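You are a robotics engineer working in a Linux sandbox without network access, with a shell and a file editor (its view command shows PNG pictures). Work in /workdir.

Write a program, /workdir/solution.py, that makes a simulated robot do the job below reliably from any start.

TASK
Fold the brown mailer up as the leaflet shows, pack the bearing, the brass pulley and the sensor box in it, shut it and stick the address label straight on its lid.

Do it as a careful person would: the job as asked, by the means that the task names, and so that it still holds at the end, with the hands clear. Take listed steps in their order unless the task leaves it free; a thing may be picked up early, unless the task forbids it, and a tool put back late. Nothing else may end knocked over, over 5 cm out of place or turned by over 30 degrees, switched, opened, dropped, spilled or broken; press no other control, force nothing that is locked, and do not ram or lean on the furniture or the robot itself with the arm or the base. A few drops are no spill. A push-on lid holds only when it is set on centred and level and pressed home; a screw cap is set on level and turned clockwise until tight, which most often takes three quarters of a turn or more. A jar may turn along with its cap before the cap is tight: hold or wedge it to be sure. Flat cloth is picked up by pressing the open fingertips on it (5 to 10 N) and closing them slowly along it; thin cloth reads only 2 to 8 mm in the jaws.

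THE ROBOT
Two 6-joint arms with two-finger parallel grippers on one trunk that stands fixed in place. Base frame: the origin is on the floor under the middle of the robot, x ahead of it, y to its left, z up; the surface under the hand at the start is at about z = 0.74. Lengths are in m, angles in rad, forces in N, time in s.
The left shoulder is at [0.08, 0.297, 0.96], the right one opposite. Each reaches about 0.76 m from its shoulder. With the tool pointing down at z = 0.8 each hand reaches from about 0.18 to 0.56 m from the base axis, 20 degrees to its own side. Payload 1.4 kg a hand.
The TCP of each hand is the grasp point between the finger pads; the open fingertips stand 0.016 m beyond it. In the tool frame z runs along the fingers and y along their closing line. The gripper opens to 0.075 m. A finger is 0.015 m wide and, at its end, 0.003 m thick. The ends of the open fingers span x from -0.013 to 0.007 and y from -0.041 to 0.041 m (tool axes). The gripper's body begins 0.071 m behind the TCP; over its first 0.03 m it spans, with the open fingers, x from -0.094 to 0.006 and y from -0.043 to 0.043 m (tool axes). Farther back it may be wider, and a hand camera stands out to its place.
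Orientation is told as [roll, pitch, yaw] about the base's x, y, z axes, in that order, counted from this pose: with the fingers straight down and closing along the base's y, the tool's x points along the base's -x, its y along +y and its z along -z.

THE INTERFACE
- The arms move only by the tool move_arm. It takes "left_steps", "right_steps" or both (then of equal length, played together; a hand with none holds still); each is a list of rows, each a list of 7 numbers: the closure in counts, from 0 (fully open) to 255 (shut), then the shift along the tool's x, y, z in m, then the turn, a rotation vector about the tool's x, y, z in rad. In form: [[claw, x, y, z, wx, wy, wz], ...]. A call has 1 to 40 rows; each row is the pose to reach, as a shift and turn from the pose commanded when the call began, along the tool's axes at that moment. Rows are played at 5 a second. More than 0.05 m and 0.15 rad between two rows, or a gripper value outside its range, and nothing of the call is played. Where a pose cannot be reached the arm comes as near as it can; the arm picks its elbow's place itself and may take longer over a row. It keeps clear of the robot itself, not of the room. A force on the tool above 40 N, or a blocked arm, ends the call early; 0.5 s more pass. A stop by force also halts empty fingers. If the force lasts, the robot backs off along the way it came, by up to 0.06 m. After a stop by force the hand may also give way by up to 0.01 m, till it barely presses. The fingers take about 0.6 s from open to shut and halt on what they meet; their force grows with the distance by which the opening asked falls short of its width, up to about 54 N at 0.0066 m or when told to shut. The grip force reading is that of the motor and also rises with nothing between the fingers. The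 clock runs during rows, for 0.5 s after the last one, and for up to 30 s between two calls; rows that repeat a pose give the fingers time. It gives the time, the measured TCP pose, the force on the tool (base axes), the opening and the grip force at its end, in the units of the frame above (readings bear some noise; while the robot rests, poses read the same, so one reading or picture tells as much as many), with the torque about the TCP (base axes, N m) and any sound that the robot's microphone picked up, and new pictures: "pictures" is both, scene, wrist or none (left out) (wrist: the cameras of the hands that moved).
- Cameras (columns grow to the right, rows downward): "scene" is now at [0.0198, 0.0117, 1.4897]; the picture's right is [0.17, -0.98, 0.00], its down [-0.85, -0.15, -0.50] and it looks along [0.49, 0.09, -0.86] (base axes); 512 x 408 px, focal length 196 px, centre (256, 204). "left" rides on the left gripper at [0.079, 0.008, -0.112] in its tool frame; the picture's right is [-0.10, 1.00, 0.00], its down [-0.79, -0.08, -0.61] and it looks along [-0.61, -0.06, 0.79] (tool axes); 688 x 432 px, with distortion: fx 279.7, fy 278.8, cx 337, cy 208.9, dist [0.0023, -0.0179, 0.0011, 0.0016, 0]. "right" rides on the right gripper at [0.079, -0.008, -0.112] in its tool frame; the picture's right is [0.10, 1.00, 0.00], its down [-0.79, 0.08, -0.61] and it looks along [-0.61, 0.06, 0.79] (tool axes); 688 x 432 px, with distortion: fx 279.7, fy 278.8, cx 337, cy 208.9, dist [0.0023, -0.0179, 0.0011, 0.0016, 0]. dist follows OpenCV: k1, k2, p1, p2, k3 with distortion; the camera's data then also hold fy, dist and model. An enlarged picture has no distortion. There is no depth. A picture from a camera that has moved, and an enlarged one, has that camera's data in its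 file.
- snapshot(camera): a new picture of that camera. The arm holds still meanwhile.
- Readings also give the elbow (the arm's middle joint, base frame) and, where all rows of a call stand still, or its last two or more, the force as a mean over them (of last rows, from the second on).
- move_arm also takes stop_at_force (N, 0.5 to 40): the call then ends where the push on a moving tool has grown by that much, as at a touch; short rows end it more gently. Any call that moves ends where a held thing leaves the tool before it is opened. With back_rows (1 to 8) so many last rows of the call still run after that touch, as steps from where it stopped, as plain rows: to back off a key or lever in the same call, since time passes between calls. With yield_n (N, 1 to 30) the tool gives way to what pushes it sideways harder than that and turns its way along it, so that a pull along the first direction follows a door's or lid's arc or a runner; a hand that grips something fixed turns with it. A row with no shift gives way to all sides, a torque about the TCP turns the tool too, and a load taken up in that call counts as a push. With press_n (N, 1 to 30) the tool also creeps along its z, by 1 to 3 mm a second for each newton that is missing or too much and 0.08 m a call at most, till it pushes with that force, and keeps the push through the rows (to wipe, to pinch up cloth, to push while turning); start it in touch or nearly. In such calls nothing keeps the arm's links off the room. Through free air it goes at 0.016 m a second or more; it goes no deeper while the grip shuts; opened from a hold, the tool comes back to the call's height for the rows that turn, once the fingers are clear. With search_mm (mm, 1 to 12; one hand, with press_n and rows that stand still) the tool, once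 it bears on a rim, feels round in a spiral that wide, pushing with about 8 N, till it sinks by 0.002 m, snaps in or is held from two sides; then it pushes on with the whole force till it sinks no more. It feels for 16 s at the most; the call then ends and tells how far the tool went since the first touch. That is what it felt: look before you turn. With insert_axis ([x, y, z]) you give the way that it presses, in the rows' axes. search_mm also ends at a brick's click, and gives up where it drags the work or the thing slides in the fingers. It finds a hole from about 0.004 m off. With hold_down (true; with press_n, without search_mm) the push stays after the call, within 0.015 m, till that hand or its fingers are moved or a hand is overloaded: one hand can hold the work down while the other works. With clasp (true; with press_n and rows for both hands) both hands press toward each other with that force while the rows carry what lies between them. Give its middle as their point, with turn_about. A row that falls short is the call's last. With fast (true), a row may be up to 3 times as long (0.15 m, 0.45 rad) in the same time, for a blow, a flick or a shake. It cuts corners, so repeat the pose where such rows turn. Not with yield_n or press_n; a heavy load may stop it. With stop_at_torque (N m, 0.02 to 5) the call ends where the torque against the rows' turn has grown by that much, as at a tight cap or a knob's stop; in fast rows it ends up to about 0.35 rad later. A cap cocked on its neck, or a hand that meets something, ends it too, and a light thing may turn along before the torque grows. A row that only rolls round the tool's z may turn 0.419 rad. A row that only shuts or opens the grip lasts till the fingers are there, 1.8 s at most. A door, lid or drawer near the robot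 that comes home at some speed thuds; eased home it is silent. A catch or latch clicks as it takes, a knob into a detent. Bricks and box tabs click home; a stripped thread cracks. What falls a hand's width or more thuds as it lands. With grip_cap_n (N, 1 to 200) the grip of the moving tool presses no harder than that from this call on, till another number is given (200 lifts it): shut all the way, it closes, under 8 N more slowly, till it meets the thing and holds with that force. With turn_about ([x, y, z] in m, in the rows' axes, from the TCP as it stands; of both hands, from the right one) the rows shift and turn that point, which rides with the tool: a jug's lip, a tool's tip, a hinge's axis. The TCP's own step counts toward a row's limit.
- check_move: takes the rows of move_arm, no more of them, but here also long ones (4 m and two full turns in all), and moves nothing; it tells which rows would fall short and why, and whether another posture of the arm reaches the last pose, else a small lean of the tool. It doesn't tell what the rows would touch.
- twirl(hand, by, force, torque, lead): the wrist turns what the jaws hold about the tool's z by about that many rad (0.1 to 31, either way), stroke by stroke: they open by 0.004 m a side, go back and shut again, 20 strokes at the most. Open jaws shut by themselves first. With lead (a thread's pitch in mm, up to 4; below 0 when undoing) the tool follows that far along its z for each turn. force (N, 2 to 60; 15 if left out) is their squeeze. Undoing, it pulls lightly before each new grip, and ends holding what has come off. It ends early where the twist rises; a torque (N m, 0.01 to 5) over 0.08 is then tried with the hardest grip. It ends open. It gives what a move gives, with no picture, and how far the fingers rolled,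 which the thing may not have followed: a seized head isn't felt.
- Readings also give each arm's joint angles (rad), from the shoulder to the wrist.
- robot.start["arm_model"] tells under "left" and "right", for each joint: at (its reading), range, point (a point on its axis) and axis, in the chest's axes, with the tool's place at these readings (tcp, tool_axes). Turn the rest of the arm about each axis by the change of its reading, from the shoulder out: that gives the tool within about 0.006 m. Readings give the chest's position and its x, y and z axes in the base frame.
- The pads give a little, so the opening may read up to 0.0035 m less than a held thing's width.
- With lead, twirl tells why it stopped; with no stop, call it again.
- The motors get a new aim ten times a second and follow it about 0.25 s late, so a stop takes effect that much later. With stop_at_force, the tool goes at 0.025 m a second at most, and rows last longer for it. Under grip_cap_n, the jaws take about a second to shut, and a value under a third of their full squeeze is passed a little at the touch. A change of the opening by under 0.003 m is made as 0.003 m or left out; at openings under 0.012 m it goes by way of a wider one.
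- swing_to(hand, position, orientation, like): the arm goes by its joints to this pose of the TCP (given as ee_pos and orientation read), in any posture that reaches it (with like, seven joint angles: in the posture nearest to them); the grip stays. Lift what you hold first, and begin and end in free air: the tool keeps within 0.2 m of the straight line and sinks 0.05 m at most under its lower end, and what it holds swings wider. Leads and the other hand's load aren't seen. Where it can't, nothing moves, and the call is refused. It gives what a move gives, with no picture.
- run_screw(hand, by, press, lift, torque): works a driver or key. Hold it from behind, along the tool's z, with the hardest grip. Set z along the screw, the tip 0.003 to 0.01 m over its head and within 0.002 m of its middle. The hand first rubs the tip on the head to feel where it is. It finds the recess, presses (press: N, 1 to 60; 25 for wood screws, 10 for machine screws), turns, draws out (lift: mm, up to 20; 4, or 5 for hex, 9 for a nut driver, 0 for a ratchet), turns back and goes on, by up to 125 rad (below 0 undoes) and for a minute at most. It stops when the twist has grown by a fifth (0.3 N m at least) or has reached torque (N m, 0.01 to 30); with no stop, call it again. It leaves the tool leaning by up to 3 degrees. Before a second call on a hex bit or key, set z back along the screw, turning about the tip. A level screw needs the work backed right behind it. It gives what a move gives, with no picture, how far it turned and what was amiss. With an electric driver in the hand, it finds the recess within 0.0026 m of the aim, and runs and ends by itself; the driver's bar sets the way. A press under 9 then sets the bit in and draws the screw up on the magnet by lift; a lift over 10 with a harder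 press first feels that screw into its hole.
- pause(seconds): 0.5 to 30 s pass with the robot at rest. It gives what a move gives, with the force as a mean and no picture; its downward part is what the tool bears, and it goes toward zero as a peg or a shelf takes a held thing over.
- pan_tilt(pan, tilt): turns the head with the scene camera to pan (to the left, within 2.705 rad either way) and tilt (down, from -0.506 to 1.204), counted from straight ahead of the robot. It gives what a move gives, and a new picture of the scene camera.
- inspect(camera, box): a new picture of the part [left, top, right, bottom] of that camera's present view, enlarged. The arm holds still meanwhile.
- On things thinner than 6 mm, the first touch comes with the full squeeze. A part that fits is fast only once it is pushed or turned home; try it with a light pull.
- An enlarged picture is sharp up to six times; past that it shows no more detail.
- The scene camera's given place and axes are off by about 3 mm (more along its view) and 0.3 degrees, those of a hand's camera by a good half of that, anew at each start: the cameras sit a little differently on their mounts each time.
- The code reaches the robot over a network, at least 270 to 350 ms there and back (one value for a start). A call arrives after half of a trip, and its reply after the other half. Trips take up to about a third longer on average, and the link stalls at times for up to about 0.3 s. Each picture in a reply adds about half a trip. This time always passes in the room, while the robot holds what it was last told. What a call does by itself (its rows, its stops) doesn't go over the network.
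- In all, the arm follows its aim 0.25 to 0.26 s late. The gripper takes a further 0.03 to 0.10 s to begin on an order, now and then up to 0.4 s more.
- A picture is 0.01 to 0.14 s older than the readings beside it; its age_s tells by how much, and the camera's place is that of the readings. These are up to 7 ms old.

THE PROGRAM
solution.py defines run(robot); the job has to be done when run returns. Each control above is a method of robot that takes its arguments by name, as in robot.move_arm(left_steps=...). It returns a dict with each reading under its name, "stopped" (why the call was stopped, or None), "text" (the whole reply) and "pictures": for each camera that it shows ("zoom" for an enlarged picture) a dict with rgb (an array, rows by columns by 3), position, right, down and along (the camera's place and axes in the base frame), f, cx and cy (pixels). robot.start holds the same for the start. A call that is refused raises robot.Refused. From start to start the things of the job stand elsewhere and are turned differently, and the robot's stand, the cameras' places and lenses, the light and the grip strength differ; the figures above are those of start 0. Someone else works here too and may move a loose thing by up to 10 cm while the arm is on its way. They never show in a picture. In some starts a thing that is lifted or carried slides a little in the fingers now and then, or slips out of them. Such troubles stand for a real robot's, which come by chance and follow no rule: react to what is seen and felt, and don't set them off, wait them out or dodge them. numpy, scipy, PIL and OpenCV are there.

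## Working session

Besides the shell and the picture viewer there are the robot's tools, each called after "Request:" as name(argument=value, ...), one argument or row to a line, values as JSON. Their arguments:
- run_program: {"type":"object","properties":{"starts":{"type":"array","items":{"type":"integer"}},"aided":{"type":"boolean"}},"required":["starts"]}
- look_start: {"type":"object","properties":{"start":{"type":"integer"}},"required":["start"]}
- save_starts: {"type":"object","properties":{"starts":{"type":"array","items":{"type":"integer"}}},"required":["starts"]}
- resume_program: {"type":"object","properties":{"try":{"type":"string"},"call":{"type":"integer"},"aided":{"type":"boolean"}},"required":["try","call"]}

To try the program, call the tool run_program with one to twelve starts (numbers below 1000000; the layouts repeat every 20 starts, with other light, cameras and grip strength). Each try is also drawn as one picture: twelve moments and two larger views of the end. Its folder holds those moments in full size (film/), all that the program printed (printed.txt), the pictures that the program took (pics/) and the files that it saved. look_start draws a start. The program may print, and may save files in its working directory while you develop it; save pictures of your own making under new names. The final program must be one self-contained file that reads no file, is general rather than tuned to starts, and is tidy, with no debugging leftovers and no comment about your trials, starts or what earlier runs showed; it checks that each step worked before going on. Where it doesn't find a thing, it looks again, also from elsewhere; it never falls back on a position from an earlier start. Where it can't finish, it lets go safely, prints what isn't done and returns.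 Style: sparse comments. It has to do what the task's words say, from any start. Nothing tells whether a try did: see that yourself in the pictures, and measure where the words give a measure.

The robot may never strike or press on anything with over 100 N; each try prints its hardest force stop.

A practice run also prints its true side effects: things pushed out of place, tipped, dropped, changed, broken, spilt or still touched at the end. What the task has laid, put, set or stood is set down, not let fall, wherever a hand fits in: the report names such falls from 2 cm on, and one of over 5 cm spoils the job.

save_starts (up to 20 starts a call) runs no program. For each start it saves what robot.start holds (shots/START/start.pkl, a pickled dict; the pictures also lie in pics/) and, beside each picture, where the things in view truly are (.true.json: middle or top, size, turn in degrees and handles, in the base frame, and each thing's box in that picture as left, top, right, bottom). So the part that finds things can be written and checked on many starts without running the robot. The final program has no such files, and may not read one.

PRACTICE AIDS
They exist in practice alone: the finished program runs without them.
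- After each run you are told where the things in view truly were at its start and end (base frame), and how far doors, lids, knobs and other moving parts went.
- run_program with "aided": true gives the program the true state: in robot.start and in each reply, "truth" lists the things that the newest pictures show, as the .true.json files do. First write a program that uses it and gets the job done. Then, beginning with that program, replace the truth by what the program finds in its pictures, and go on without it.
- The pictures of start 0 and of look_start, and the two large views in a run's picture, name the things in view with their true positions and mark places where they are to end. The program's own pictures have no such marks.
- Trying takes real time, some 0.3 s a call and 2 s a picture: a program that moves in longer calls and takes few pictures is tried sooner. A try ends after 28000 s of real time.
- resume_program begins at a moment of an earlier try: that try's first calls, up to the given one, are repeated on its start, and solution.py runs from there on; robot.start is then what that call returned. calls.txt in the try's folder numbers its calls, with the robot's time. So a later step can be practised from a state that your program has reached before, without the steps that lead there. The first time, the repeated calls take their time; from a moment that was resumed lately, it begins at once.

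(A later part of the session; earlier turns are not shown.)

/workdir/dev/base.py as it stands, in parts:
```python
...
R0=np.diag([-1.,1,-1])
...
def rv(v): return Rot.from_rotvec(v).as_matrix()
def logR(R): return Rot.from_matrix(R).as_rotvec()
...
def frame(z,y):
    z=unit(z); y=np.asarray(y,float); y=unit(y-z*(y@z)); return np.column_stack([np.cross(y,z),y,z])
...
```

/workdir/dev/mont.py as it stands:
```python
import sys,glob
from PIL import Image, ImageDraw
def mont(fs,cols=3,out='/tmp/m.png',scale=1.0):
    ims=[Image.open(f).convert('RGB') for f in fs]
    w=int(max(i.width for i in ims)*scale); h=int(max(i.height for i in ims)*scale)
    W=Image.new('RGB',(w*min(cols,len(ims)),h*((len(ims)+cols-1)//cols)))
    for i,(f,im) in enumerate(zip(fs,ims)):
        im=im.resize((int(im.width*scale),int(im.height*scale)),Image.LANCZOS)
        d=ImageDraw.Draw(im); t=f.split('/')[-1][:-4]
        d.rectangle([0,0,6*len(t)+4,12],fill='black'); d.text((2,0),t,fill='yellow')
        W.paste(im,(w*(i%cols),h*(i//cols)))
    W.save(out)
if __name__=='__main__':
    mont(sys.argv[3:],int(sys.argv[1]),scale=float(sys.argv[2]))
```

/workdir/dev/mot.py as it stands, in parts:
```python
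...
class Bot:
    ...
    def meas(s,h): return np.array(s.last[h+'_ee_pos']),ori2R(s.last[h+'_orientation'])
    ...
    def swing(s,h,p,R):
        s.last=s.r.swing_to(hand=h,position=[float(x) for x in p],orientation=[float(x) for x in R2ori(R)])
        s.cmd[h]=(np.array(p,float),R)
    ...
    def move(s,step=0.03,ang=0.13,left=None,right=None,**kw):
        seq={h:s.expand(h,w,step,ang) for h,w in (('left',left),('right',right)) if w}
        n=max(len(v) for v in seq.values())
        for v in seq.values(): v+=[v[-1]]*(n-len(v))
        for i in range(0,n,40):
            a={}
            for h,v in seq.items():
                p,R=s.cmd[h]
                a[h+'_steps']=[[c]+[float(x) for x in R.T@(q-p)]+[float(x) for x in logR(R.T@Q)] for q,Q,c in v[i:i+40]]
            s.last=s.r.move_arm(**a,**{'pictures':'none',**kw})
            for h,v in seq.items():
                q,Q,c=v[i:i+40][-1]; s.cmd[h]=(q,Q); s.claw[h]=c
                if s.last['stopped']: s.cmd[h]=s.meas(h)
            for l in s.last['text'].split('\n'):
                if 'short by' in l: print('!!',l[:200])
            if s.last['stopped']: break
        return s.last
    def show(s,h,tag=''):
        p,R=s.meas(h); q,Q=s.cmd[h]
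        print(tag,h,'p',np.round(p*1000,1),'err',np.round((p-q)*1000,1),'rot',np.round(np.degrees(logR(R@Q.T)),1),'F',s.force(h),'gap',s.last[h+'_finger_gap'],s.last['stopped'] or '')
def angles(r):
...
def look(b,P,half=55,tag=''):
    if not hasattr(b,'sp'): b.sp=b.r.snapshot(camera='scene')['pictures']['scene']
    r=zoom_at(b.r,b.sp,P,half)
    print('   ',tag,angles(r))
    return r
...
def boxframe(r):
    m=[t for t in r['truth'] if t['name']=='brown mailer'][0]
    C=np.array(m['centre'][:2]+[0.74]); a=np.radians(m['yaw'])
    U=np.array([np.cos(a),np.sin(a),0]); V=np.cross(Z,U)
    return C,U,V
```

Request:
run_program(
  starts=[14],
  aided=true,
)

```text
start 14: the program ran to its end; ended at 84 s after 43 calls; force stops 0; side effects: spares box is still touched; picture: runs/010_start14/film.png
truly, at the start (base frame, m): brown mailer middle [0.405, 0.072, 0.741], turned -100.0 degrees; bearing middle [0.554, 0.196, 0.749], turned 71.0 degrees; brown mailer inside top [0.409, 0.071, 0.743], turned -100.0 degrees; brass pulley middle [0.652, 0.13, 0.753], turned -85.0 degrees; sensor box middle [0.675, 0.307, 0.753], turned -151.0 degrees; address label middle [0.631, -0.308, 0.815], turned -91.0 degrees; brown mailer right inner wall middle [0.374, -0.1, 0.741], turned to 0.0 degrees (shut 90.0, open 0.0); brown mailer right wall top middle [0.38, -0.071, 0.741], turned to -0.0 degrees (shut 90.0, open 0.0); brown mailer right front ear middle [0.311, -0.021, 0.741], turned to -0.0 degrees (shut 90.0, open 0.0); brown mailer right outer wall middle [0.385, -0.042, 0.741], turned to -0.0 degrees (shut 90.0, open 0.0); brown mailer right back ear middle [0.462, -0.048, 0.741], turned to 0.0 degrees (shut 90.0, open 0.0); brown mailer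 front wall middle [0.329, 0.085, 0.741], turned to 0.0 degrees (shut 90.0, open 0.0); brown mailer back wall middle [0.482, 0.058, 0.741], turned to -0.0 degrees (shut 90.0, open 0.0); brown mailer right lid wing middle [0.541, -0.05, 0.741], turned to 0.0 degrees (shut 90.0, open 0.0); brown mailer lid middle [0.557, 0.044, 0.741], turned to -0.0 degrees (shut 90.0, open 0.0); brown mailer left front ear middle [0.349, 0.191, 0.741], turned to -0.0 degrees (shut 90.0, open 0.0)
truly, at the end (base frame, m): brown mailer middle [0.424, 0.066, 0.741], turned -91.0 degrees; bearing middle [0.553, 0.198, 0.749], turned 72.0 degrees; brown mailer inside top [0.428, 0.066, 0.743], turned -91.0 degrees; brass pulley middle [0.657, 0.154, 0.753], turned -79.0 degrees; address label middle [0.631, -0.308, 0.815], turned -91.0 degrees; brown mailer left outer wall middle [0.426, 0.181, 0.742], turned to 0.6 degrees (shut 90.0, open 0.0); brown mailer front wall middle [0.346, 0.067, 0.742], turned to 0.1 degrees (shut 90.0, open 0.0); brown mailer right front ear middle [0.346, -0.04, 0.742], turned to 0.1 degrees (shut 90.0, open 0.0); brown mailer left wall top middle [0.426, 0.211, 0.742], turned to -0.0 degrees (shut 90.0, open 0.0); brown mailer left back ear middle [0.502, 0.172, 0.742], turned to 1.1 degrees (shut 90.0, open 0.0); brown mailer left front ear middle [0.349, 0.174, 0.742], turned to 1.2 degrees (shut 90.0, open 0.0); brown mailer left inner wall middle [0.427, 0.24, 0.742], turned to -0.0 degrees (shut 90.0, open 0.0); brown mailer back wall middle [0.502, 0.065, 0.742], turned to 0.0 degrees (shut 90.0, open 0.0); brown mailer right outer wall middle [0.422, -0.049, 0.742], turned to 0.1 degrees (shut 90.0, open 0.0); brown mailer right wall top middle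 [0.422, -0.079, 0.742], turned to -0.1 degrees (shut 90.0, open 0.0); brown mailer left lid wing middle [0.581, 0.159, 0.742], turned to 1.2 degrees (shut 90.0, open 0.0)
truly, parts that move: brown mailer right inner wall turns from 90 (shut) to 0 (open) degrees: 0 at the start, 0 to 0 on the way, 0 at the end; brown mailer right wall top turns from 90 (shut) to 0 (open) degrees: -0 at the start, -0.1 to -0 on the way, -0.1 at the end; brown mailer right front ear turns from 90 (shut) to 0 (open) degrees: -0 at the start, -0 to 0.1 on the way, 0.1 at the end; brown mailer right outer wall turns from 90 (shut) to 0 (open) degrees: -0 at the start, -0.2 to 0.1 on the way, 0.1 at the end; brown mailer right back ear turns from 90 (shut) to 0 (open) degrees: 0 at the start, 0 to 0 on the way, 0 at the end; brown mailer front wall turns from 90 (shut) to 0 (open) degrees: 0 at the start, 0 to 10 on the way, 0.1 at the end; brown mailer back wall turns from 90 (shut) to 0 (open) degrees: -0 at the start, -0 to 0.7 on the way, 0 at the end; brown mailer right lid wing turns from 90 (shut) to 0 (open) degrees: 0 at the start, 0 to 0 on the way, 0 at the end
```

```bash
cd /workdir && d=$(ls -d runs/* | tail -1); sed -E 's/([rl][a-z][a-z]|bw)=-?[0-9]+ //g' $d/log.txt; python3 dev/mont.py 4 0.7 $(ls $d/pics/*zoom.png | sed -n '1p;2p;6p;7p;8p;9p;12p;13p')
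```

```text
 left p [418.1 139.  758.2] err [ 0.9 -1.9 18.2] rot [-0.3 -0.3 -0.3] F [-3.6  1.2  7.2] gap 0.0 
 right p [290.   29.2 741.3] err [-8.1 -0.7 -0.6] rot [-0.3  0.8  0.2] F [-2.9  0.2 -0.7] gap 0.0 
     fw=0 | [0.407, 0.071, 0.741] yaw -99.0 tilt 0
30 right p [293.3  24.8 756.8] err [-11.4  -4.  -13.4] rot [-1.   2.1  0.2] F [-1.7  0.1 -2.7] gap 0.0 
    held fw=7 | [0.409, 0.07, 0.745] yaw -98.0 tilt 2
    free 20 fw=7 | [0.409, 0.07, 0.745] yaw -98.0 tilt 2
50 right p [296.3  22.9 765.3] err [-15.3  -4.6 -14.8] rot [-1.2  3.1  0.4] F [-1.4  1.3 -3. ] gap 0.0 
    held fw=9 | [0.411, 0.069, 0.749] yaw -97.0 tilt 5
    free 20 fw=5 | [0.411, 0.069, 0.748] yaw -97.0 tilt 4
70 right p [301.1  18.8 769.3] err [-20.3  -7.  -17.8] rot [-1.8  4.2  0.4] F [-2.   1.4 -2.9] gap 0.0 
    held fw=10 | [0.414, 0.068, 0.75] yaw -95.0 tilt 6
    free 20 fw=3 | [0.415, 0.068, 0.743] yaw -95.0 tilt 1
90 right p [311.4  14.6 772.4] err [-21.6  -9.2 -17.9] rot [-2.2  4.8  0.3] F [-2.7 -1.9 -3.6] gap 0.0 
    held fw=8 | [0.424, 0.066, 0.746] yaw -91.0 tilt 3
    free 20 fw=0 | [0.424, 0.066, 0.741] yaw -91.0 tilt 0
110 right p [344.   21.2 791.6] err [-1.  -0.5  2.4] rot [-0.1 -0.4 -0.2] F [ 0.2 -1.4 -0.6] gap 0.0 
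    held fw=0 | [0.424, 0.066, 0.741] yaw -91.0 tilt 0
    free 30 fw=0 | [0.424, 0.066, 0.741] yaw -91.0 tilt 0
130 right p [354.   18.8 784.5] err [-1.9 -0.9  0.5] rot [-0.3 -0.3 -0.2] F [-0.3 -1.3  1. ] gap 0.0 
    held fw=0 | [0.424, 0.066, 0.741] yaw -91.0 tilt 0
    free 50 fw=0 | [0.424, 0.066, 0.741] yaw -91.0 tilt 0
150 right p [363.8  18.4 777.8] err [-0.6  0.2  2.4] rot [-0.1 -0.4 -0.2] F [-1.  -0.8  0. ] gap 0.0 
    held fw=0 | [0.424, 0.066, 0.741] yaw -91.0 tilt 0
    free 70 fw=0 | [0.424, 0.066, 0.741] yaw -91.0 tilt 0
175 right p [369.4  17.3 765.1] err [-0.7  0.1  3.8] rot [-0.1 -0.5 -0.2] F [ 0.  -1.5  1.3] gap 0.0 
    held fw=0 | [0.424, 0.066, 0.741] yaw -91.0 tilt 0
    free 95 fw=0 | [0.424, 0.066, 0.741] yaw -91.0 tilt 0
    later fw=0 | [0.424, 0.066, 0.741] yaw -91.0 tilt 0
```

View /tmp/m.png

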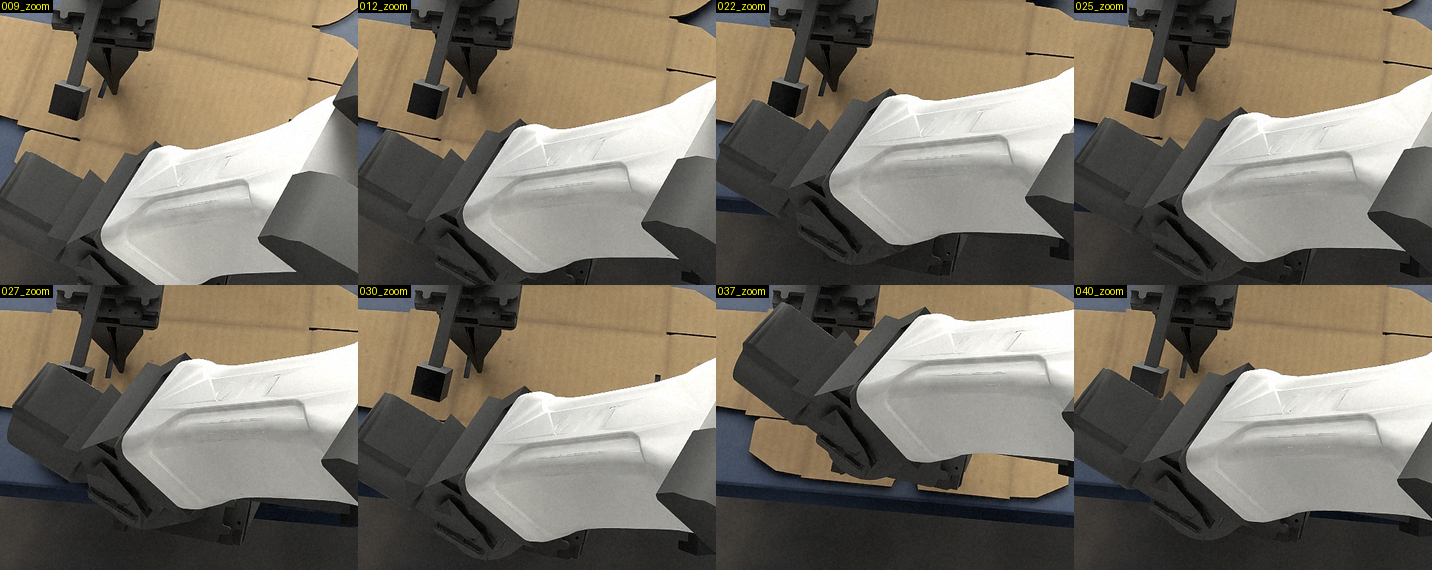

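```bash
cd /workdir && cat >> dev/mot.py <<'EOF'
def track(b,h,poses,lim=0.05,gain=0.8,n=1):
    if not hasattr(b,'off'): b.off={}
    for p,R in poses:
      for i in range(n):
        dp,dr=b.off.get(h,(np.zeros(3),np.zeros(3)))
        b.move(**{h:[(p+dp,rv(dr)@R)]*2},step=0.012)
        m,M=b.meas(h)
        dp=dp+gain*(p-m); dr=dr+gain*logR(R@M.T)
        dp*=min(1,lim/np.linalg.norm(dp))
        b.off[h]=(dp,dr)
EOF
cat dev/base.py dev/mot.py > solution.py; cat >> solution.py <<'EOF'
def run(robot):
    b=Bot(robot)
    C,U,V=boxframe(robot.start)
    W=lambda u,v,z:C+(U*u+V*v+Z*z)/1000
    def T(u,v,z,t):
        t=np.radians(t); R=frame(V*np.sin(t)-Z*np.cos(t),-(V*np.cos(t)+Z*np.sin(t)))
        return W(u,v,z)-R[:,2]*0.016,R
    RH=frame(-Z+V*-0.25,-U)
    b.swing('left',W(-10,-15,100),RH)
    b.swing('right',*T(70,-130,60,40))
    robot.pan_tilt(pan=0.1,tilt=1.15)
    b.move(right=[T(70,-130,30,40)+(255,)],left=[(W(-10,-15,40),RH,0)])
    b.move(left=[(W(-10,-15,-35),RH)],step=0.01); b.show('left')
    P=W(0,-40,0)
    arc=lambda a,r=38:(-51.5-r*np.cos(np.radians(a))-3*np.sin(np.radians(a)),1.4+r*np.sin(np.radians(a))-3*np.cos(np.radians(a)))
    b.move(right=[T(70,-130,-15,40),T(70,-92,-12,40)],step=0.01); b.show('right')
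    look(b,P,45)
    a0=10
    for a in (20,40,60,90,110):
        track(b,'right',[T(70,*arc(x),40) for x in list(range(a0,a+1,10))+[a]]); b.show('right',a)
        look(b,P,45,tag='held')
        a0=max(10,a-60)
        b.off={}
        b.move(right=[T(70,*arc(x),40) for x in range(a,a0-1,-10)]+[T(70,*arc(a0),40)],step=0.01)
        look(b,P,45,tag='free %d'%a0)
    robot.pause(seconds=20)
    look(b,P,45,tag='later')
EOF
```

```text
(no output)
```

Request:
run_program(
  starts=[14],
  aided=true,
)

```text
start 14: the program ran to its end; ended at 95 s after 60 calls; force stops 0; side effects: spares box is still touched; picture: runs/011_start14/film.png
truly, at the start (base frame, m): brown mailer middle [0.405, 0.072, 0.741], turned -100.0 degrees; bearing middle [0.554, 0.196, 0.749], turned 71.0 degrees; brown mailer inside top [0.409, 0.071, 0.743], turned -100.0 degrees; brass pulley middle [0.652, 0.13, 0.753], turned -85.0 degrees; sensor box middle [0.675, 0.307, 0.753], turned -151.0 degrees; address label middle [0.631, -0.308, 0.815], turned -91.0 degrees; brown mailer right inner wall middle [0.374, -0.1, 0.741], turned to 0.0 degrees (shut 90.0, open 0.0); brown mailer right wall top middle [0.38, -0.071, 0.741], turned to -0.0 degrees (shut 90.0, open 0.0); brown mailer right front ear middle [0.311, -0.021, 0.741], turned to -0.0 degrees (shut 90.0, open 0.0); brown mailer right outer wall middle [0.385, -0.042, 0.741], turned to -0.0 degrees (shut 90.0, open 0.0); brown mailer right back ear middle [0.462, -0.048, 0.741], turned to 0.0 degrees (shut 90.0, open 0.0); brown mailer front wall middle [0.329, 0.085, 0.741], turned to 0.0 degrees (shut 90.0, open 0.0); brown mailer back wall middle [0.482, 0.058, 0.741], turned to -0.0 degrees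 (shut 90.0, open 0.0); brown mailer right lid wing middle [0.541, -0.05, 0.741], turned to 0.0 degrees (shut 90.0, open 0.0); brown mailer lid middle [0.557, 0.044, 0.741], turned to -0.0 degrees (shut 90.0, open 0.0); brown mailer left front ear middle [0.349, 0.191, 0.741], turned to -0.0 degrees (shut 90.0, open 0.0)
truly, at the end (base frame, m): brown mailer middle [0.405, 0.071, 0.741], turned -100.0 degrees; bearing middle [0.554, 0.196, 0.749], turned 71.0 degrees; brown mailer inside top [0.409, 0.071, 0.743], turned -100.0 degrees; brass pulley middle [0.652, 0.13, 0.753], turned -85.0 degrees; sensor box middle [0.675, 0.307, 0.753], turned -151.0 degrees; address label middle [0.631, -0.308, 0.815], turned -91.0 degrees; brown mailer front wall middle [0.328, 0.085, 0.742], turned to 0.0 degrees (shut 90.0, open 0.0); brown mailer right front ear middle [0.311, -0.021, 0.742], turned to 0.0 degrees (shut 90.0, open 0.0); brown mailer right outer wall middle [0.385, -0.042, 0.741], turned to 0.0 degrees (shut 90.0, open 0.0); brown mailer back wall middle [0.482, 0.058, 0.741], turned to 0.0 degrees (shut 90.0, open 0.0); brown mailer left outer wall middle [0.425, 0.185, 0.741], turned to 0.0 degrees (shut 90.0, open 0.0); brown mailer right wall top middle [0.38, -0.071, 0.742], turned to -0.0 degrees (shut 90.0, open 0.0); brown mailer left front ear middle [0.348, 0.19, 0.742], turned to 0.0 degrees (shut 90.0, open 0.0); brown mailer right inner wall middle [0.375, -0.1, 0.742], turned to -0.0 degrees (shut 90.0, open 0.0); brown mailer left back ear middle [0.499, 0.164, 0.742], turned to 0.0 degrees (shut 90.0, open 0.0); brown mailer left wall top middle [0.43, 0.214, 0.742], turned to -0.0 degrees (shut 90.0, open 0.0)
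truly, parts that move: brown mailer right inner wall turns from 90 (shut) to 0 (open) degrees: 0 at the start, 0 to 0 on the way, -0 at the end; brown mailer right wall top turns from 90 (shut) to 0 (open) degrees: -0 at the start, -0 to -0 on the way, -0 at the end; brown mailer right front ear turns from 90 (shut) to 0 (open) degrees: -0 at the start, -0 to -0 on the way, 0 at the end; brown mailer right outer wall turns from 90 (shut) to 0 (open) degrees: -0 at the start, -0 to -0 on the way, 0 at the end; brown mailer right back ear turns from 90 (shut) to 0 (open) degrees: 0 at the start, 0 to 0 on the way, 0 at the end; brown mailer front wall turns from 90 (shut) to 0 (open) degrees: 0 at the start, 0 to 0 on the way, 0 at the end; brown mailer back wall turns from 90 (shut) to 0 (open) degrees: -0 at the start, -0 to -0 on the way, 0 at the end; brown mailer right lid wing turns from 90 (shut) to 0 (open) degrees: 0 at the start, 0 to 0 on the way, 0 at the end
```

```bash
cd /workdir && d=$(ls -d runs/* | tail -1); sed -E 's/([rl][a-z][a-z]|bw)=-?[0-9]+ //g' $d/log.txt
```

```text
 left p [393.2  79.9 757.5] err [ 1.2 -4.6 52.5] rot [-1.3  0.8  0.1] F [-1.2  2.3 17.2] gap 0.0748 
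!! right hand out of reach, approached as far as the arm can: row 1 (row 1: the arm would meet the robot's body; short by 0.01 m and 0.0 rad)
 right p [253.3  28.4 783.2] err [-38.8   7.6  42.9] rot [-0.1  0.2 -0. ] F [-0.6 -1.3  0.3] gap 0.0 
     fw=0 | [0.405, 0.071, 0.741] yaw -100.0 tilt 0
20 right p [289.5  20.5 770.9] err [-38.3   7.6  44.8] rot [-0.2 -0.1  0. ] F [-0.1 -1.7  2. ] gap 0.0 
    held fw=0 | [0.405, 0.071, 0.741] yaw -100.0 tilt 0
    free 10 fw=0 | [0.405, 0.071, 0.741] yaw -100.0 tilt 0
40 right p [297.8  20.5 780.7] err [-37.8   6.6  41.1] rot [-0.4  0.1 -0.3] F [ 0.   0.6 -0.7] gap 0.0 
    held fw=0 | [0.405, 0.071, 0.741] yaw -100.0 tilt 0
    free 10 fw=0 | [0.405, 0.071, 0.741] yaw -100.0 tilt 0
60 right p [307.1  18.9 790.5] err [-37.9   6.3  41.5] rot [-0.2 -0.1  0.3] F [ 1.1  1.3 -0.3] gap 0.0 
    held fw=0 | [0.405, 0.071, 0.741] yaw -100.0 tilt 0
    free 10 fw=0 | [0.405, 0.071, 0.741] yaw -100.0 tilt 0
90 right p [325.7  14.2 795.1] err [-38.3   3.2  39. ] rot [-0.9  0.1 -0.2] F [-0.1  0.5  0.6] gap 0.0 
    held fw=0 | [0.405, 0.071, 0.741] yaw -100.0 tilt 0
!! right hand out of reach, approached as far as the arm can: row 4 (row 4: the arm would meet the other arm; short by 0.009 m and 0.0 rad)
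    free 30 fw=0 | [0.405, 0.071, 0.741] yaw -100.0 tilt 0
110 right p [343.8  14.6 794. ] err [ 7.7  1.7 53.2] rot [ 0.7 -0.2  0.1] F [ 0.2 -0.6  1.8] gap 0.0 
    held fw=0 | [0.405, 0.071, 0.741] yaw -100.0 tilt 0
!! right hand out of reach, approached as far as the arm can: row 3 (row 3: the arm would meet the other arm; short by 0.005 m and 0.0 rad)
    free 50 fw=0 | [0.405, 0.071, 0.741] yaw -100.0 tilt 0
    later fw=0 | [0.405, 0.071, 0.741] yaw -100.0 tilt 0
```

```bash
cd /workdir && which gcc g++ cc clang; python3 -c "import mujoco" 2>&1 | tail -1; python3 -c "import matplotlib" 2>&1 | tail -1; python3 -c "import numba" 2>&1 | tail -1
python3 - <<'EOF'
s=open('/workdir/dev/mot.py').read()
s=s.replace("if 'short by' in l: print('!!',l[:200])","if 'short by' in l: print('!!',l[:5],l[56:200]); s.cmd[l.split()[0]]=s.meas(l.split()[0])")
s=s.replace("print(tag,h,'p'","print('[%.0f/%.0f]'%(s.last['time_s'],time.time()-T0),tag,h,'p'")
s="import time\nT0=time.time()\n"+s
open('/workdir/dev/mot.py','w').write(s)
EOF
cat dev/base.py dev/mot.py > solution.py; cat >> solution.py <<'EOF'
def run(robot):
    b=Bot(robot)
    C,U,V=boxframe(robot.start)
    W=lambda u,v,z:C+(U*u+V*v+Z*z)/1000
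    def T(u,v,z,t):
        t=np.radians(t); R=frame(V*np.sin(t)-Z*np.cos(t),-(V*np.cos(t)+Z*np.sin(t)))
        return W(u,v,z)-R[:,2]*0.016,R
    RH=frame(-Z+V*-0.2,-U)
    b.swing('left',W(-45,-10,100),RH)
    b.swing('right',*T(75,-130,60,25))
    robot.pan_tilt(pan=0.1,tilt=1.15)
    b.move(right=[T(75,-125,-15,25)+(255,)],left=[(W(-45,-10,40),RH,0)]); b.show('right')
    b.move(left=[(W(-45,-10,-35),RH)],right=[T(75,-88,-12,25)],step=0.015); b.show('left')
    P=W(0,-40,0)
    arc=lambda a,r=38:(-51.5-r*np.cos(np.radians(a))-3*np.sin(np.radians(a)),1.4+r*np.sin(np.radians(a))-3*np.cos(np.radians(a)))
    a0=10
    for a in (30,60,90,120):
        track(b,'right',[T(75,*arc(x),25) for x in list(range(a0,a+1,15))+[a]]); b.show('right',a)
        look(b,P,45,tag='held')
        a0=max(15,a-60)
        b.off={}
        b.move(right=[T(75,*arc(x),25) for x in range(a,a0-1,-15)]+[T(75,*arc(a0),25)],step=0.015); b.show('right')
        look(b,P,45,tag='free %d'%a0)
    robot.pause(seconds=10); b.show('right')
    look(b,P,45,tag='later')
EOF
```

```text
ModuleNotFoundError: No module named 'matplotlib'
ModuleNotFoundError: No module named 'numba'
which: no gcc in (/usr/local/sbin:/usr/local/bin:/usr/sbin:/usr/bin:/sbin:/bin)
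which: no g++ in (/usr/local/sbin:/usr/local/bin:/usr/sbin:/usr/bin:/sbin:/bin)
which: no cc in (/usr/local/sbin:/usr/local/bin:/usr/sbin:/usr/bin:/sbin:/bin)
which: no clang in (/usr/local/sbin:/usr/local/bin:/usr/sbin:/usr/bin:/sbin:/bin)
```

Request:
run_program(
  starts=[14],
  aided=true,
)

```text
start 14: the program ran to its end; ended at 65 s after 43 calls; force stops 0; side effects: spares box is still touched; picture: runs/012_start14/film.png
truly, at the start (base frame, m): brown mailer middle [0.405, 0.072, 0.741], turned -100.0 degrees; bearing middle [0.554, 0.196, 0.749], turned 71.0 degrees; brown mailer inside top [0.409, 0.071, 0.743], turned -100.0 degrees; brass pulley middle [0.652, 0.13, 0.753], turned -85.0 degrees; sensor box middle [0.675, 0.307, 0.753], turned -151.0 degrees; address label middle [0.631, -0.308, 0.815], turned -91.0 degrees; brown mailer right inner wall middle [0.374, -0.1, 0.741], turned to 0.0 degrees (shut 90.0, open 0.0); brown mailer right wall top middle [0.38, -0.071, 0.741], turned to -0.0 degrees (shut 90.0, open 0.0); brown mailer right front ear middle [0.311, -0.021, 0.741], turned to -0.0 degrees (shut 90.0, open 0.0); brown mailer right outer wall middle [0.385, -0.042, 0.741], turned to -0.0 degrees (shut 90.0, open 0.0); brown mailer right back ear middle [0.462, -0.048, 0.741], turned to 0.0 degrees (shut 90.0, open 0.0); brown mailer front wall middle [0.329, 0.085, 0.741], turned to 0.0 degrees (shut 90.0, open 0.0); brown mailer back wall middle [0.482, 0.058, 0.741], turned to -0.0 degrees (shut 90.0, open 0.0); brown mailer right lid wing middle [0.541, -0.05, 0.741], turned to 0.0 degrees (shut 90.0, open 0.0); brown mailer lid middle [0.557, 0.044, 0.741], turned to -0.0 degrees (shut 90.0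, open 0.0); brown mailer left front ear middle [0.349, 0.191, 0.741], turned to -0.0 degrees (shut 90.0, open 0.0)
truly, at the end (base frame, m): brown mailer middle [0.408, 0.071, 0.741], turned -98.0 degrees; bearing middle [0.554, 0.196, 0.749], turned 71.0 degrees; brown mailer inside top [0.412, 0.07, 0.743], turned -98.0 degrees; brass pulley middle [0.652, 0.13, 0.753], turned -85.0 degrees; address label middle [0.631, -0.308, 0.815], turned -91.0 degrees; brown mailer right front ear middle [0.329, -0.026, 0.763], turned to 0.0 degrees (shut 90.0, open 0.0); brown mailer left outer wall middle [0.425, 0.184, 0.742], turned to 0.0 degrees (shut 90.0, open 0.0); brown mailer front wall middle [0.345, 0.08, 0.764], turned to 60.7 degrees (shut 90.0, open 0.0); brown mailer left front ear middle [0.361, 0.186, 0.763], turned to 0.0 degrees (shut 90.0, open 0.0); brown mailer back wall middle [0.486, 0.059, 0.741], turned to 0.0 degrees (shut 90.0, open 0.0); brown mailer left wall top middle [0.429, 0.214, 0.742], turned to -0.0 degrees (shut 90.0, open 0.0); brown mailer right outer wall middle [0.391, -0.043, 0.741], turned to 0.0 degrees (shut 90.0, open 0.0); brown mailer left back ear middle [0.5, 0.165, 0.742], turned to 0.0 degrees (shut 90.0, open 0.0); brown mailer right wall top middle [0.387, -0.073, 0.742], turned to -0.0 degrees (shut 90.0, open 0.0); brown mailer left inner wall middle [0.434, 0.243, 0.742], turned to -0.0 degrees (shut 90.0, open 0.0); brown mailer right inner wall middle [0.383, -0.101, 0.742], turned to -0.0 degrees (shut 90.0, open 0.0)
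truly, parts that move: brown mailer right inner wall turns from 90 (shut) to 0 (open) degrees: 0 at the start, 0 to 0 on the way, -0 at the end; brown mailer right wall top turns from 90 (shut) to 0 (open) degrees: -0 at the start, -0 to -0 on the way, -0 at the end; brown mailer right front ear turns from 90 (shut) to 0 (open) degrees: -0 at the start, -0 to -0 on the way, 0 at the end; brown mailer right outer wall turns from 90 (shut) to 0 (open) degrees: -0 at the start, -0 to -0 on the way, 0 at the end; brown mailer right back ear turns from 90 (shut) to 0 (open) degrees: 0 at the start, 0 to 0 on the way, 0 at the end; brown mailer front wall turns from 90 (shut) to 0 (open) degrees: 0 at the start, 0 to 114.6 on the way, 60.7 at the end; brown mailer back wall turns from 90 (shut) to 0 (open) degrees: -0 at the start, -0 to -0 on the way, 0 at the end; brown mailer right lid wing turns from 90 (shut) to 0 (open) degrees: 0 at the start, 0 to 0 on the way, 0 at the end
```

```bash
cd /workdir && d=$(ls -d runs/* | tail -1); sed -E 's/([rl][a-z][a-z]|bw)=-?[0-9]+ //g' $d/log.txt
```

```text
[6/11]  right p [261.9  23.  741.1] err [-0.3  2.   1.6] rot [ 0.4 -0.1 -0. ] F [-0.3  0.5  0.3] gap 0.0 
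[8/16]  left p [405.6 113.8 756.7] err [ 2.6 -4.3 51.7] rot [-1.2  0.7 -0.2] F [-2.2  3.  18.2] gap 0.075 
[12/27] 30 right p [293.   12.2 768.1] err [-23.6  -4.1 -20.3] rot [-0.6  5.6  0.2] F [-3.2  0.1 -4.4] gap 0.0 
    held fw=27 | [0.407, 0.071, 0.741] yaw -99.0 tilt 0
[15/37]  right p [288.5  13.5 760.2] err [-9.2 -1.3 -2.6] rot [ 0.   2.5 -0. ] F [-0.6  0.3  0.3] gap 0.0 
    free 15 fw=17 | [0.407, 0.071, 0.741] yaw -99.0 tilt 0
[23/57] 60 right p [314.7   7.3 790.7] err [-28.2 -11.7 -15.6] rot [-3.3  6.1  0.7] F [-5.3  1.5 -0.4] gap 0.0 
    held fw=60 | [0.408, 0.071, 0.741] yaw -99.0 tilt 0
[26/65]  right p [293.9  13.2 765.3] err [-3.8 -1.6  2.5] rot [-0.   0.9  0.1] F [-1.1 -0.9  1.1] gap 0.0 
    free 15 fw=27 | [0.408, 0.071, 0.741] yaw -99.0 tilt 0
[36/91] 90 right p [330.4   7.  794.1] err [-21.1  -9.2 -12.5] rot [-2.2  5.1  0.6] F [-5.2 -2.2 -1.2] gap 0.0 
    held fw=77 | [0.408, 0.071, 0.741] yaw -98.0 tilt 0
[38/99]  right p [299.4  15.1 774.9] err [-1.3  0.9  2.6] rot [0.6 0.2 0.1] F [ 0.7 -1.7  0.3] gap 0.0 
    free 30 fw=40 | [0.408, 0.071, 0.741] yaw -98.0 tilt 0
[50/130] 120 right p [353.1   4.8 790.9] err [-18.9  -2.4  -3.1] rot [-0.9  4.1  0.8] F [-5.  -0.5  1.2] gap 0.0 
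    held fw=115 | [0.408, 0.071, 0.741] yaw -98.0 tilt 0
[52/138]  right p [313.4  10.7 785.1] err [ 0.1 -1.3 -2.2] rot [-0.1  0.6  0.1] F [1. 1. 0.] gap 0.0 
    free 60 fw=61 | [0.408, 0.071, 0.741] yaw -98.0 tilt 0
[52/164]  right p [313.4  10.7 785.1] err [ 0.1 -1.3 -2.2] rot [-0.1  0.6  0.1] F [1. 1. 0.] gap 0.0 
    later fw=61 | [0.408, 0.071, 0.741] yaw -98.0 tilt 0
```

```bash
cd /workdir && cat dev/base.py dev/mot.py > solution.py; cat >> solution.py <<'EOF'
def claw(g): return int(round(255*(1-g/75)))
def run(robot):
    print('T0',T0)
    b=Bot(robot)
    C,U,V=boxframe(robot.start)
    W=lambda u,v,z:C+(U*u+V*v+Z*z)/1000
    if abs(C[0]-0.318)<0.003:
        b.swing('right',[0.25,-0.4,1.0],R0)
        robot.pan_tilt(pan=0.1,tilt=1.15)
        def E(ub,v,g,a,dz):
            a=np.radians(a); R=frame(-Z*np.cos(a)+U*np.sin(a),-U*np.cos(a)-Z*np.sin(a))
            return W(ub,v,3+dz)-R@[0,g/2000,0.016],R,claw(g)
        for ub,v,g,cap in ((135,20,62,6),(76,-74,53,6),(76,72,53,4)):
            P=W(ub+30,v,0)
            b.move(left=[E(ub,v,75,-2,60),E(ub,v,75,-2,10)])
            b.move(left=[E(ub,v,75,-2,-50)],step=0.02); b.show('left','press'); print(b.last['left_moment'])
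            look(b,P,35)
            b.move(left=[E(ub,v,g,-2,-50)]*4,grip_cap_n=cap); b.show('left','shut'); print(b.last['left_gripper_force'])
            for a in (10,25,40,55):
                b.move(left=[E(ub,v,g,a,-50)],ang=0.07); b.show('left',a)
                look(b,P,35)
            b.move(left=[E(ub,v,75,55,0),E(ub-20,v,75,55,70)])
            look(b,P,35,'free')
    elif abs(C[0]-0.405)<0.003:
        def T(u,v,z,t):
            t=np.radians(t); R=frame(V*np.sin(t)-Z*np.cos(t),-(V*np.cos(t)+Z*np.sin(t)))
            return W(u,v,z)-R[:,2]*0.016,R
        RH=frame(-Z+V*-0.2,-U)
        b.swing('left',W(-45,-10,100),RH)
        b.swing('right',*T(75,-130,60,25))
        robot.pan_tilt(pan=0.1,tilt=1.15)
        b.move(right=[T(75,-125,-15,25)+(255,)],left=[(W(-45,-10,40),RH,0)]); b.show('right')
        b.move(left=[(W(-45,-10,-35),RH)],right=[T(75,-88,-12,25)],step=0.015); b.show('left')
        P=W(0,-40,0)
        def arc(a,r=38,o=3): return (-51.5-r*np.cos(np.radians(a))-o*np.sin(np.radians(a)),1.4+r*np.sin(np.radians(a))-o*np.cos(np.radians(a)))
        def up(a):
            b.move(right=[T(75,*arc(x,38,-25),25) for x in range(15,a+1,15)],step=0.015); b.show('right',a); look(b,P,45,tag='held')
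        def down():
            b.move(right=[T(75,*arc(x),25) for x in (60,30,10)],step=0.02); look(b,P,45,tag='free')
        up(90); down(); up(90); robot.pause(seconds=15); look(b,P,45,tag='held 15'); down()
        up(90)
        b.move(left=[(W(-45,-10,80),RH),(W(-100,0,150),RH)],right=[T(75,*arc(x,38,-25),25) for x in (90,90,90)]); look(b,P,45,tag='unheld')
    else:
        b.swing('right',[0.25,-0.4,1.0],R0)
        robot.pan_tilt(pan=0.1,tilt=1.15)
        p=W(0,40,0)
        b.move(left=[(p+Z*0.06,R0)])
        for dz in (10,0,-20):
            q=p+Z*dz/1000
            b.move(left=[(q,R0)],step=0.015); b.show('left',dz); look(b,p,60)
            b.move(left=[(q+[0,-0.04,0],R0)],step=0.01); b.show('left'); look(b,p,60,'dragged')
            b.move(left=[(q,R0)],step=0.01); b.show('left'); look(b,p,60,'back')
            b.move(left=[(q,rv(Z*-0.5)@R0)]); b.show('left'); look(b,p,60,'turned')
            b.move(left=[(q,R0)])
    print('T1',time.time())
EOF
```

```text
(no output)
```

Request:
run_program(
  starts=[0,14,13],
  aided=true,
)

```text
start 0: the program ran to its end; ended at 55 s after 45 calls; force stops 0; side effects: none; picture: runs/013_start0/film.png
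truly, at the start (base frame, m): brown mailer middle [0.318, 0.12, 0.741], turned -90.0 degrees; bearing middle [0.358, 0.442, 0.749], turned 113.0 degrees; brown mailer inside top [0.322, 0.12, 0.743], turned -90.0 degrees; brass pulley middle [0.543, 0.385, 0.753], turned -2.0 degrees; sensor box middle [0.594, 0.257, 0.753], turned -125.0 degrees; address label middle [0.51, -0.26, 0.815], turned -101.0 degrees; brown mailer right wall top middle [0.318, -0.025, 0.741], turned to -0.0 degrees (shut 90.0, open 0.0); brown mailer right inner wall middle [0.319, -0.054, 0.741], turned to -0.0 degrees (shut 90.0, open 0.0); brown mailer right outer wall middle [0.318, 0.005, 0.741], turned to -0.0 degrees (shut 90.0, open 0.0); brown mailer right front ear middle [0.242, 0.013, 0.741], turned to -0.0 degrees (shut 90.0, open 0.0); brown mailer right back ear middle [0.395, 0.014, 0.741], turned to 0.0 degrees (shut 90.0, open 0.0); brown mailer front wall middle [0.24, 0.12, 0.741], turned to 0.0 degrees (shut 90.0, open 0.0); brown mailer left wall top middle [0.317, 0.265, 0.741], turned to -0.0 degrees (shut 90.0, open 0.0); brown mailer left inner wall middle [0.317, 0.294, 0.741], turned to -0.0 degrees (shut 90.0, open 0.0); brown mailer left outer wall middle [0.317, 0.235, 0.741], turned to -0.0 degrees (shut 90.0, open 0.0); brown mailer back wall middle [0.396, 0.121, 0.741], turned to -0.0 degrees (shut 90.0, open 0.0)
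truly, at the end (base frame, m): brown mailer middle [0.329, 0.103, 0.742], turned -93.0 degrees; bearing middle [0.358, 0.442, 0.749], turned 113.0 degrees; brown mailer inside top [0.333, 0.103, 0.743], turned -93.0 degrees; brass pulley middle [0.543, 0.385, 0.753], turned -2.0 degrees; sensor box middle [0.594, 0.257, 0.753], turned -125.0 degrees; address label middle [0.51, -0.26, 0.815], turned -101.0 degrees; brown mailer back wall middle [0.407, 0.1, 0.741], turned to 0.0 degrees (shut 90.0, open 0.0); brown mailer right back ear middle [0.401, -0.007, 0.747], turned to 13.4 degrees (shut 90.0, open 0.0); brown mailer right outer wall middle [0.324, -0.012, 0.742], turned to 0.0 degrees (shut 90.0, open 0.0); brown mailer right wall top middle [0.323, -0.042, 0.742], turned to 1.0 degrees (shut 90.0, open 0.0); brown mailer lid middle [0.484, 0.096, 0.742], turned to 0.0 degrees (shut 90.0, open 0.0); brown mailer right lid wing middle [0.48, 0.0, 0.742], turned to 0.1 degrees (shut 90.0, open 0.0); brown mailer right inner wall middle [0.321, -0.071, 0.742], turned to -0.0 degrees (shut 90.0, open 0.0); brown mailer front wall middle [0.252, 0.107, 0.742], turned to 0.0 degrees (shut 90.0, open 0.0); brown mailer right front ear middle [0.248, 0.0, 0.742], turned to 0.7 degrees (shut 90.0, open 0.0); brown mailer left back ear middle [0.411, 0.207, 0.742], turned to 0.4 degrees (shut 90.0, open 0.0)
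truly, parts that move: brown mailer right wall top turns from 90 (shut) to 0 (open) degrees: -0 at the start, -0 to 1.3 on the way, 1 at the end; brown mailer right inner wall turns from 90 (shut) to 0 (open) degrees: -0 at the start, -0 to -0 on the way, -0 at the end; brown mailer right outer wall turns from 90 (shut) to 0 (open) degrees: -0 at the start, -0.2 to 0.2 on the way, 0 at the end; brown mailer right front ear turns from 90 (shut) to 0 (open) degrees: -0 at the start, -0 to 0.7 on the way, 0.7 at the end; brown mailer right back ear turns from 90 (shut) to 0 (open) degrees: 0 at the start, 0 to 19.9 on the way, 13.4 at the end; brown mailer front wall turns from 90 (shut) to 0 (open) degrees: 0 at the start, 0 to 0 on the way, 0 at the end; brown mailer left wall top turns from 90 (shut) to 0 (open) degrees: -0 at the start, -0 to -0 on the way, -0 at the end; brown mailer left inner wall turns from 90 (shut) to 0 (open) degrees: -0 at the start, -0 to -0 on the way, -0 at the end

start 14: the program ran to its end; ended at 41 s after 20 calls; force stops 0; side effects: none; picture: runs/013_start14/film.png
truly, at the start (base frame, m): brown mailer middle [0.405, 0.072, 0.741], turned -100.0 degrees; bearing middle [0.554, 0.196, 0.749], turned 71.0 degrees; brown mailer inside top [0.409, 0.071, 0.743], turned -100.0 degrees; brass pulley middle [0.652, 0.13, 0.753], turned -85.0 degrees; sensor box middle [0.675, 0.307, 0.753], turned -151.0 degrees; address label middle [0.631, -0.308, 0.815], turned -91.0 degrees; brown mailer right inner wall middle [0.374, -0.1, 0.741], turned to 0.0 degrees (shut 90.0, open 0.0); brown mailer right wall top middle [0.38, -0.071, 0.741], turned to -0.0 degrees (shut 90.0, open 0.0); brown mailer right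 front ear middle [0.311, -0.021, 0.741], turned to -0.0 degrees (shut 90.0, open 0.0); brown mailer right outer wall middle [0.385, -0.042, 0.741], turned to -0.0 degrees (shut 90.0, open 0.0); brown mailer right back ear middle [0.462, -0.048, 0.741], turned to 0.0 degrees (shut 90.0, open 0.0); brown mailer front wall middle [0.329, 0.085, 0.741], turned to 0.0 degrees (shut 90.0, open 0.0); brown mailer back wall middle [0.482, 0.058, 0.741], turned to -0.0 degrees (shut 90.0, open 0.0); brown mailer right lid wing middle [0.541, -0.05, 0.741], turned to 0.0 degrees (shut 90.0, open 0.0); brown mailer lid middle [0.557, 0.044, 0.741], turned to -0.0 degrees (shut 90.0, open 0.0); brown mailer left front ear middle [0.349, 0.191, 0.741], turned to -0.0 degrees (shut 90.0, open 0.0)
truly, at the end (base frame, m): brown mailer middle [0.418, 0.069, 0.742], turned -93.0 degrees; bearing middle [0.553, 0.197, 0.749], turned 72.0 degrees; brown mailer inside top [0.422, 0.068, 0.743], turned -93.0 degrees; brass pulley middle [0.657, 0.15, 0.753], turned -81.0 degrees; address label middle [0.631, -0.308, 0.815], turned -91.0 degrees; brown mailer right front ear middle [0.337, -0.035, 0.746], turned to 0.0 degrees (shut 90.0, open 0.0); brown mailer left outer wall middle [0.424, 0.183, 0.742], turned to 0.5 degrees (shut 90.0, open 0.0); brown mailer front wall middle [0.341, 0.073, 0.746], turned to 10.0 degrees (shut 90.0, open 0.0); brown mailer left front ear middle [0.348, 0.18, 0.746], turned to 0.0 degrees (shut 90.0, open 0.0); brown mailer right outer wall middle [0.413, -0.046, 0.742], turned to 0.1 degrees (shut 90.0, open 0.0); brown mailer left wall top middle [0.426, 0.213, 0.742], turned to -0.0 degrees (shut 90.0, open 0.0); brown mailer right wall top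 middle [0.411, -0.076, 0.742], turned to 0.0 degrees (shut 90.0, open 0.0); brown mailer left back ear middle [0.5, 0.172, 0.742], turned to 0.1 degrees (shut 90.0, open 0.0); brown mailer back wall middle [0.496, 0.065, 0.742], turned to -0.0 degrees (shut 90.0, open 0.0); brown mailer left inner wall middle [0.427, 0.242, 0.742], turned to -0.0 degrees (shut 90.0, open 0.0); brown mailer right inner wall middle [0.41, -0.105, 0.742], turned to 0.0 degrees (shut 90.0, open 0.0)
truly, parts that move: brown mailer right inner wall turns from 90 (shut) to 0 (open) degrees: 0 at the start, 0 to 0 on the way, 0 at the end; brown mailer right wall top turns from 90 (shut) to 0 (open) degrees: -0 at the start, -0 to -0 on the way, 0 at the end; brown mailer right front ear turns from 90 (shut) to 0 (open) degrees: -0 at the start, -0 to -0 on the way, 0 at the end; brown mailer right outer wall turns from 90 (shut) to 0 (open) degrees: -0 at the start, -0 to 0.1 on the way, 0.1 at the end; brown mailer right back ear turns from 90 (shut) to 0 (open) degrees: 0 at the start, 0 to 0 on the way, 0 at the end; brown mailer front wall turns from 90 (shut) to 0 (open) degrees: 0 at the start, 0 to 26.9 on the way, 10 at the end; brown mailer back wall turns from 90 (shut) to 0 (open) degrees: -0 at the start, -0 to 0.2 on the way, -0 at the end; brown mailer right lid wing turns from 90 (shut) to 0 (open) degrees: 0 at the start, 0 to 0 on the way, 0 at the end

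start 13: the program ran to its end; ended at 38 s after 31 calls; force stops 0; side effects: spares box is still touched; spares box back is still touched; picture: runs/013_start13/film.png
truly, at the start (base frame, m): brown mailer middle [0.419, 0.065, 0.741], turned 71.0 degrees; bearing middle [0.544, 0.304, 0.749], turned -10.0 degrees; brown mailer inside top [0.415, 0.066, 0.743], turned 71.0 degrees; brass pulley middle [0.537, 0.387, 0.753], turned 76.0 degrees; sensor box middle [0.458, 0.334, 0.753], turned 86.0 degrees; address label middle [0.375, -0.265, 0.815], turned -124.0 degrees; label feeder middle [0.412, -0.29, 0.777], turned -124.0 degrees; brown mailer left inner wall middle [0.364, -0.1, 0.741], turned to 0.0 degrees (shut 90.0, open 0.0); brown mailer right lid wing middle [0.303, 0.205, 0.741], turned to 0.0 degrees (shut 90.0, open 0.0); brown mailer left wall top middle [0.373, -0.073, 0.741], turned to -0.0 degrees (shut 90.0, open 0.0); brown mailer right back ear middle [0.381, 0.191, 0.741], turned to 0.0 degrees (shut 90.0, open 0.0); brown mailer left outer wall middle [0.383, -0.044, 0.741], turned to -0.0 degrees (shut 90.0, open 0.0); brown mailer tuck flap middle [0.204, 0.137, 0.741], turned to -0.0 degrees (shut 90.0, open 0.0); brown mailer left front ear middle [0.458, -0.061, 0.741], turned to -0.0 degrees (shut 90.0, open 0.0); brown mailer right inner wall middle [0.474, 0.229, 0.741], turned to -0.0 degrees (shut 90.0, open 0.0); brown mailer left back ear middle [0.312, -0.013, 0.741], turned to 0.0 degrees (shut 90.0, open 0.0)
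truly, at the end (base frame, m): brown mailer middle [0.423, 0.045, 0.742], turned 71.0 degrees; bearing middle [0.544, 0.304, 0.749], turned -10.0 degrees; brown mailer inside top [0.419, 0.047, 0.743], turned 71.0 degrees; brass pulley middle [0.537, 0.387, 0.753], turned 76.0 degrees; sensor box middle [0.458, 0.334, 0.753], turned 86.0 degrees; address label middle [0.375, -0.265, 0.815], turned -124.0 degrees; brown mailer back wall middle [0.349, 0.071, 0.741], turned to 0.0 degrees (shut 90.0, open 0.0); brown mailer right back ear middle [0.387, 0.172, 0.741], turned to 0.0 degrees (shut 90.0, open 0.0); brown mailer right outer wall middle [0.461, 0.154, 0.742], turned to 0.0 degrees (shut 90.0, open 0.0); brown mailer front wall middle [0.496, 0.019, 0.742], turned to 0.1 degrees (shut 90.0, open 0.0); brown mailer lid middle [0.278, 0.097, 0.742], turned to -0.0 degrees (shut 90.0, open 0.0); brown mailer left back ear middle [0.315, -0.03, 0.742], turned to 0.0 degrees (shut 90.0, open 0.0); brown mailer left outer wall middle [0.385, -0.063, 0.742], turned to 0.3 degrees (shut 90.0, open 0.0); brown mailer right wall top middle [0.471, 0.182, 0.742], turned to 0.0 degrees (shut 90.0, open 0.0); brown mailer right lid wing middle [0.309, 0.188, 0.742], turned to 0.0 degrees (shut 90.0, open 0.0); brown mailer right front ear middle [0.531, 0.121, 0.742], turned to 0.0 degrees (shut 90.0, open 0.0)
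truly, parts that move: brown mailer left inner wall turns from 90 (shut) to 0 (open) degrees: 0 at the start, 0 to 0 on the way, 0 at the end; brown mailer right lid wing turns from 90 (shut) to 0 (open) degrees: 0 at the start, 0 to 0.1 on the way, 0 at the end; brown mailer left wall top turns from 90 (shut) to 0 (open) degrees: -0 at the start, -0 to -0 on the way, -0 at the end; brown mailer right back ear turns from 90 (shut) to 0 (open) degrees: 0 at the start, 0 to 0 on the way, 0 at the end; brown mailer left outer wall turns from 90 (shut) to 0 (open) degrees: -0 at the start, -0 to 0.3 on the way, 0.3 at the end; brown mailer tuck flap turns from 90 (shut) to 0 (open) degrees: -0 at the start, -0 to -0 on the way, -0 at the end; brown mailer left front ear turns from 90 (shut) to 0 (open) degrees: -0 at the start, -0 to -0 on the way, 0 at the end; brown mailer right inner wall turns from 90 (shut) to 0 (open) degrees: -0 at the start, -0 to -0 on the way, -0 at the end
```

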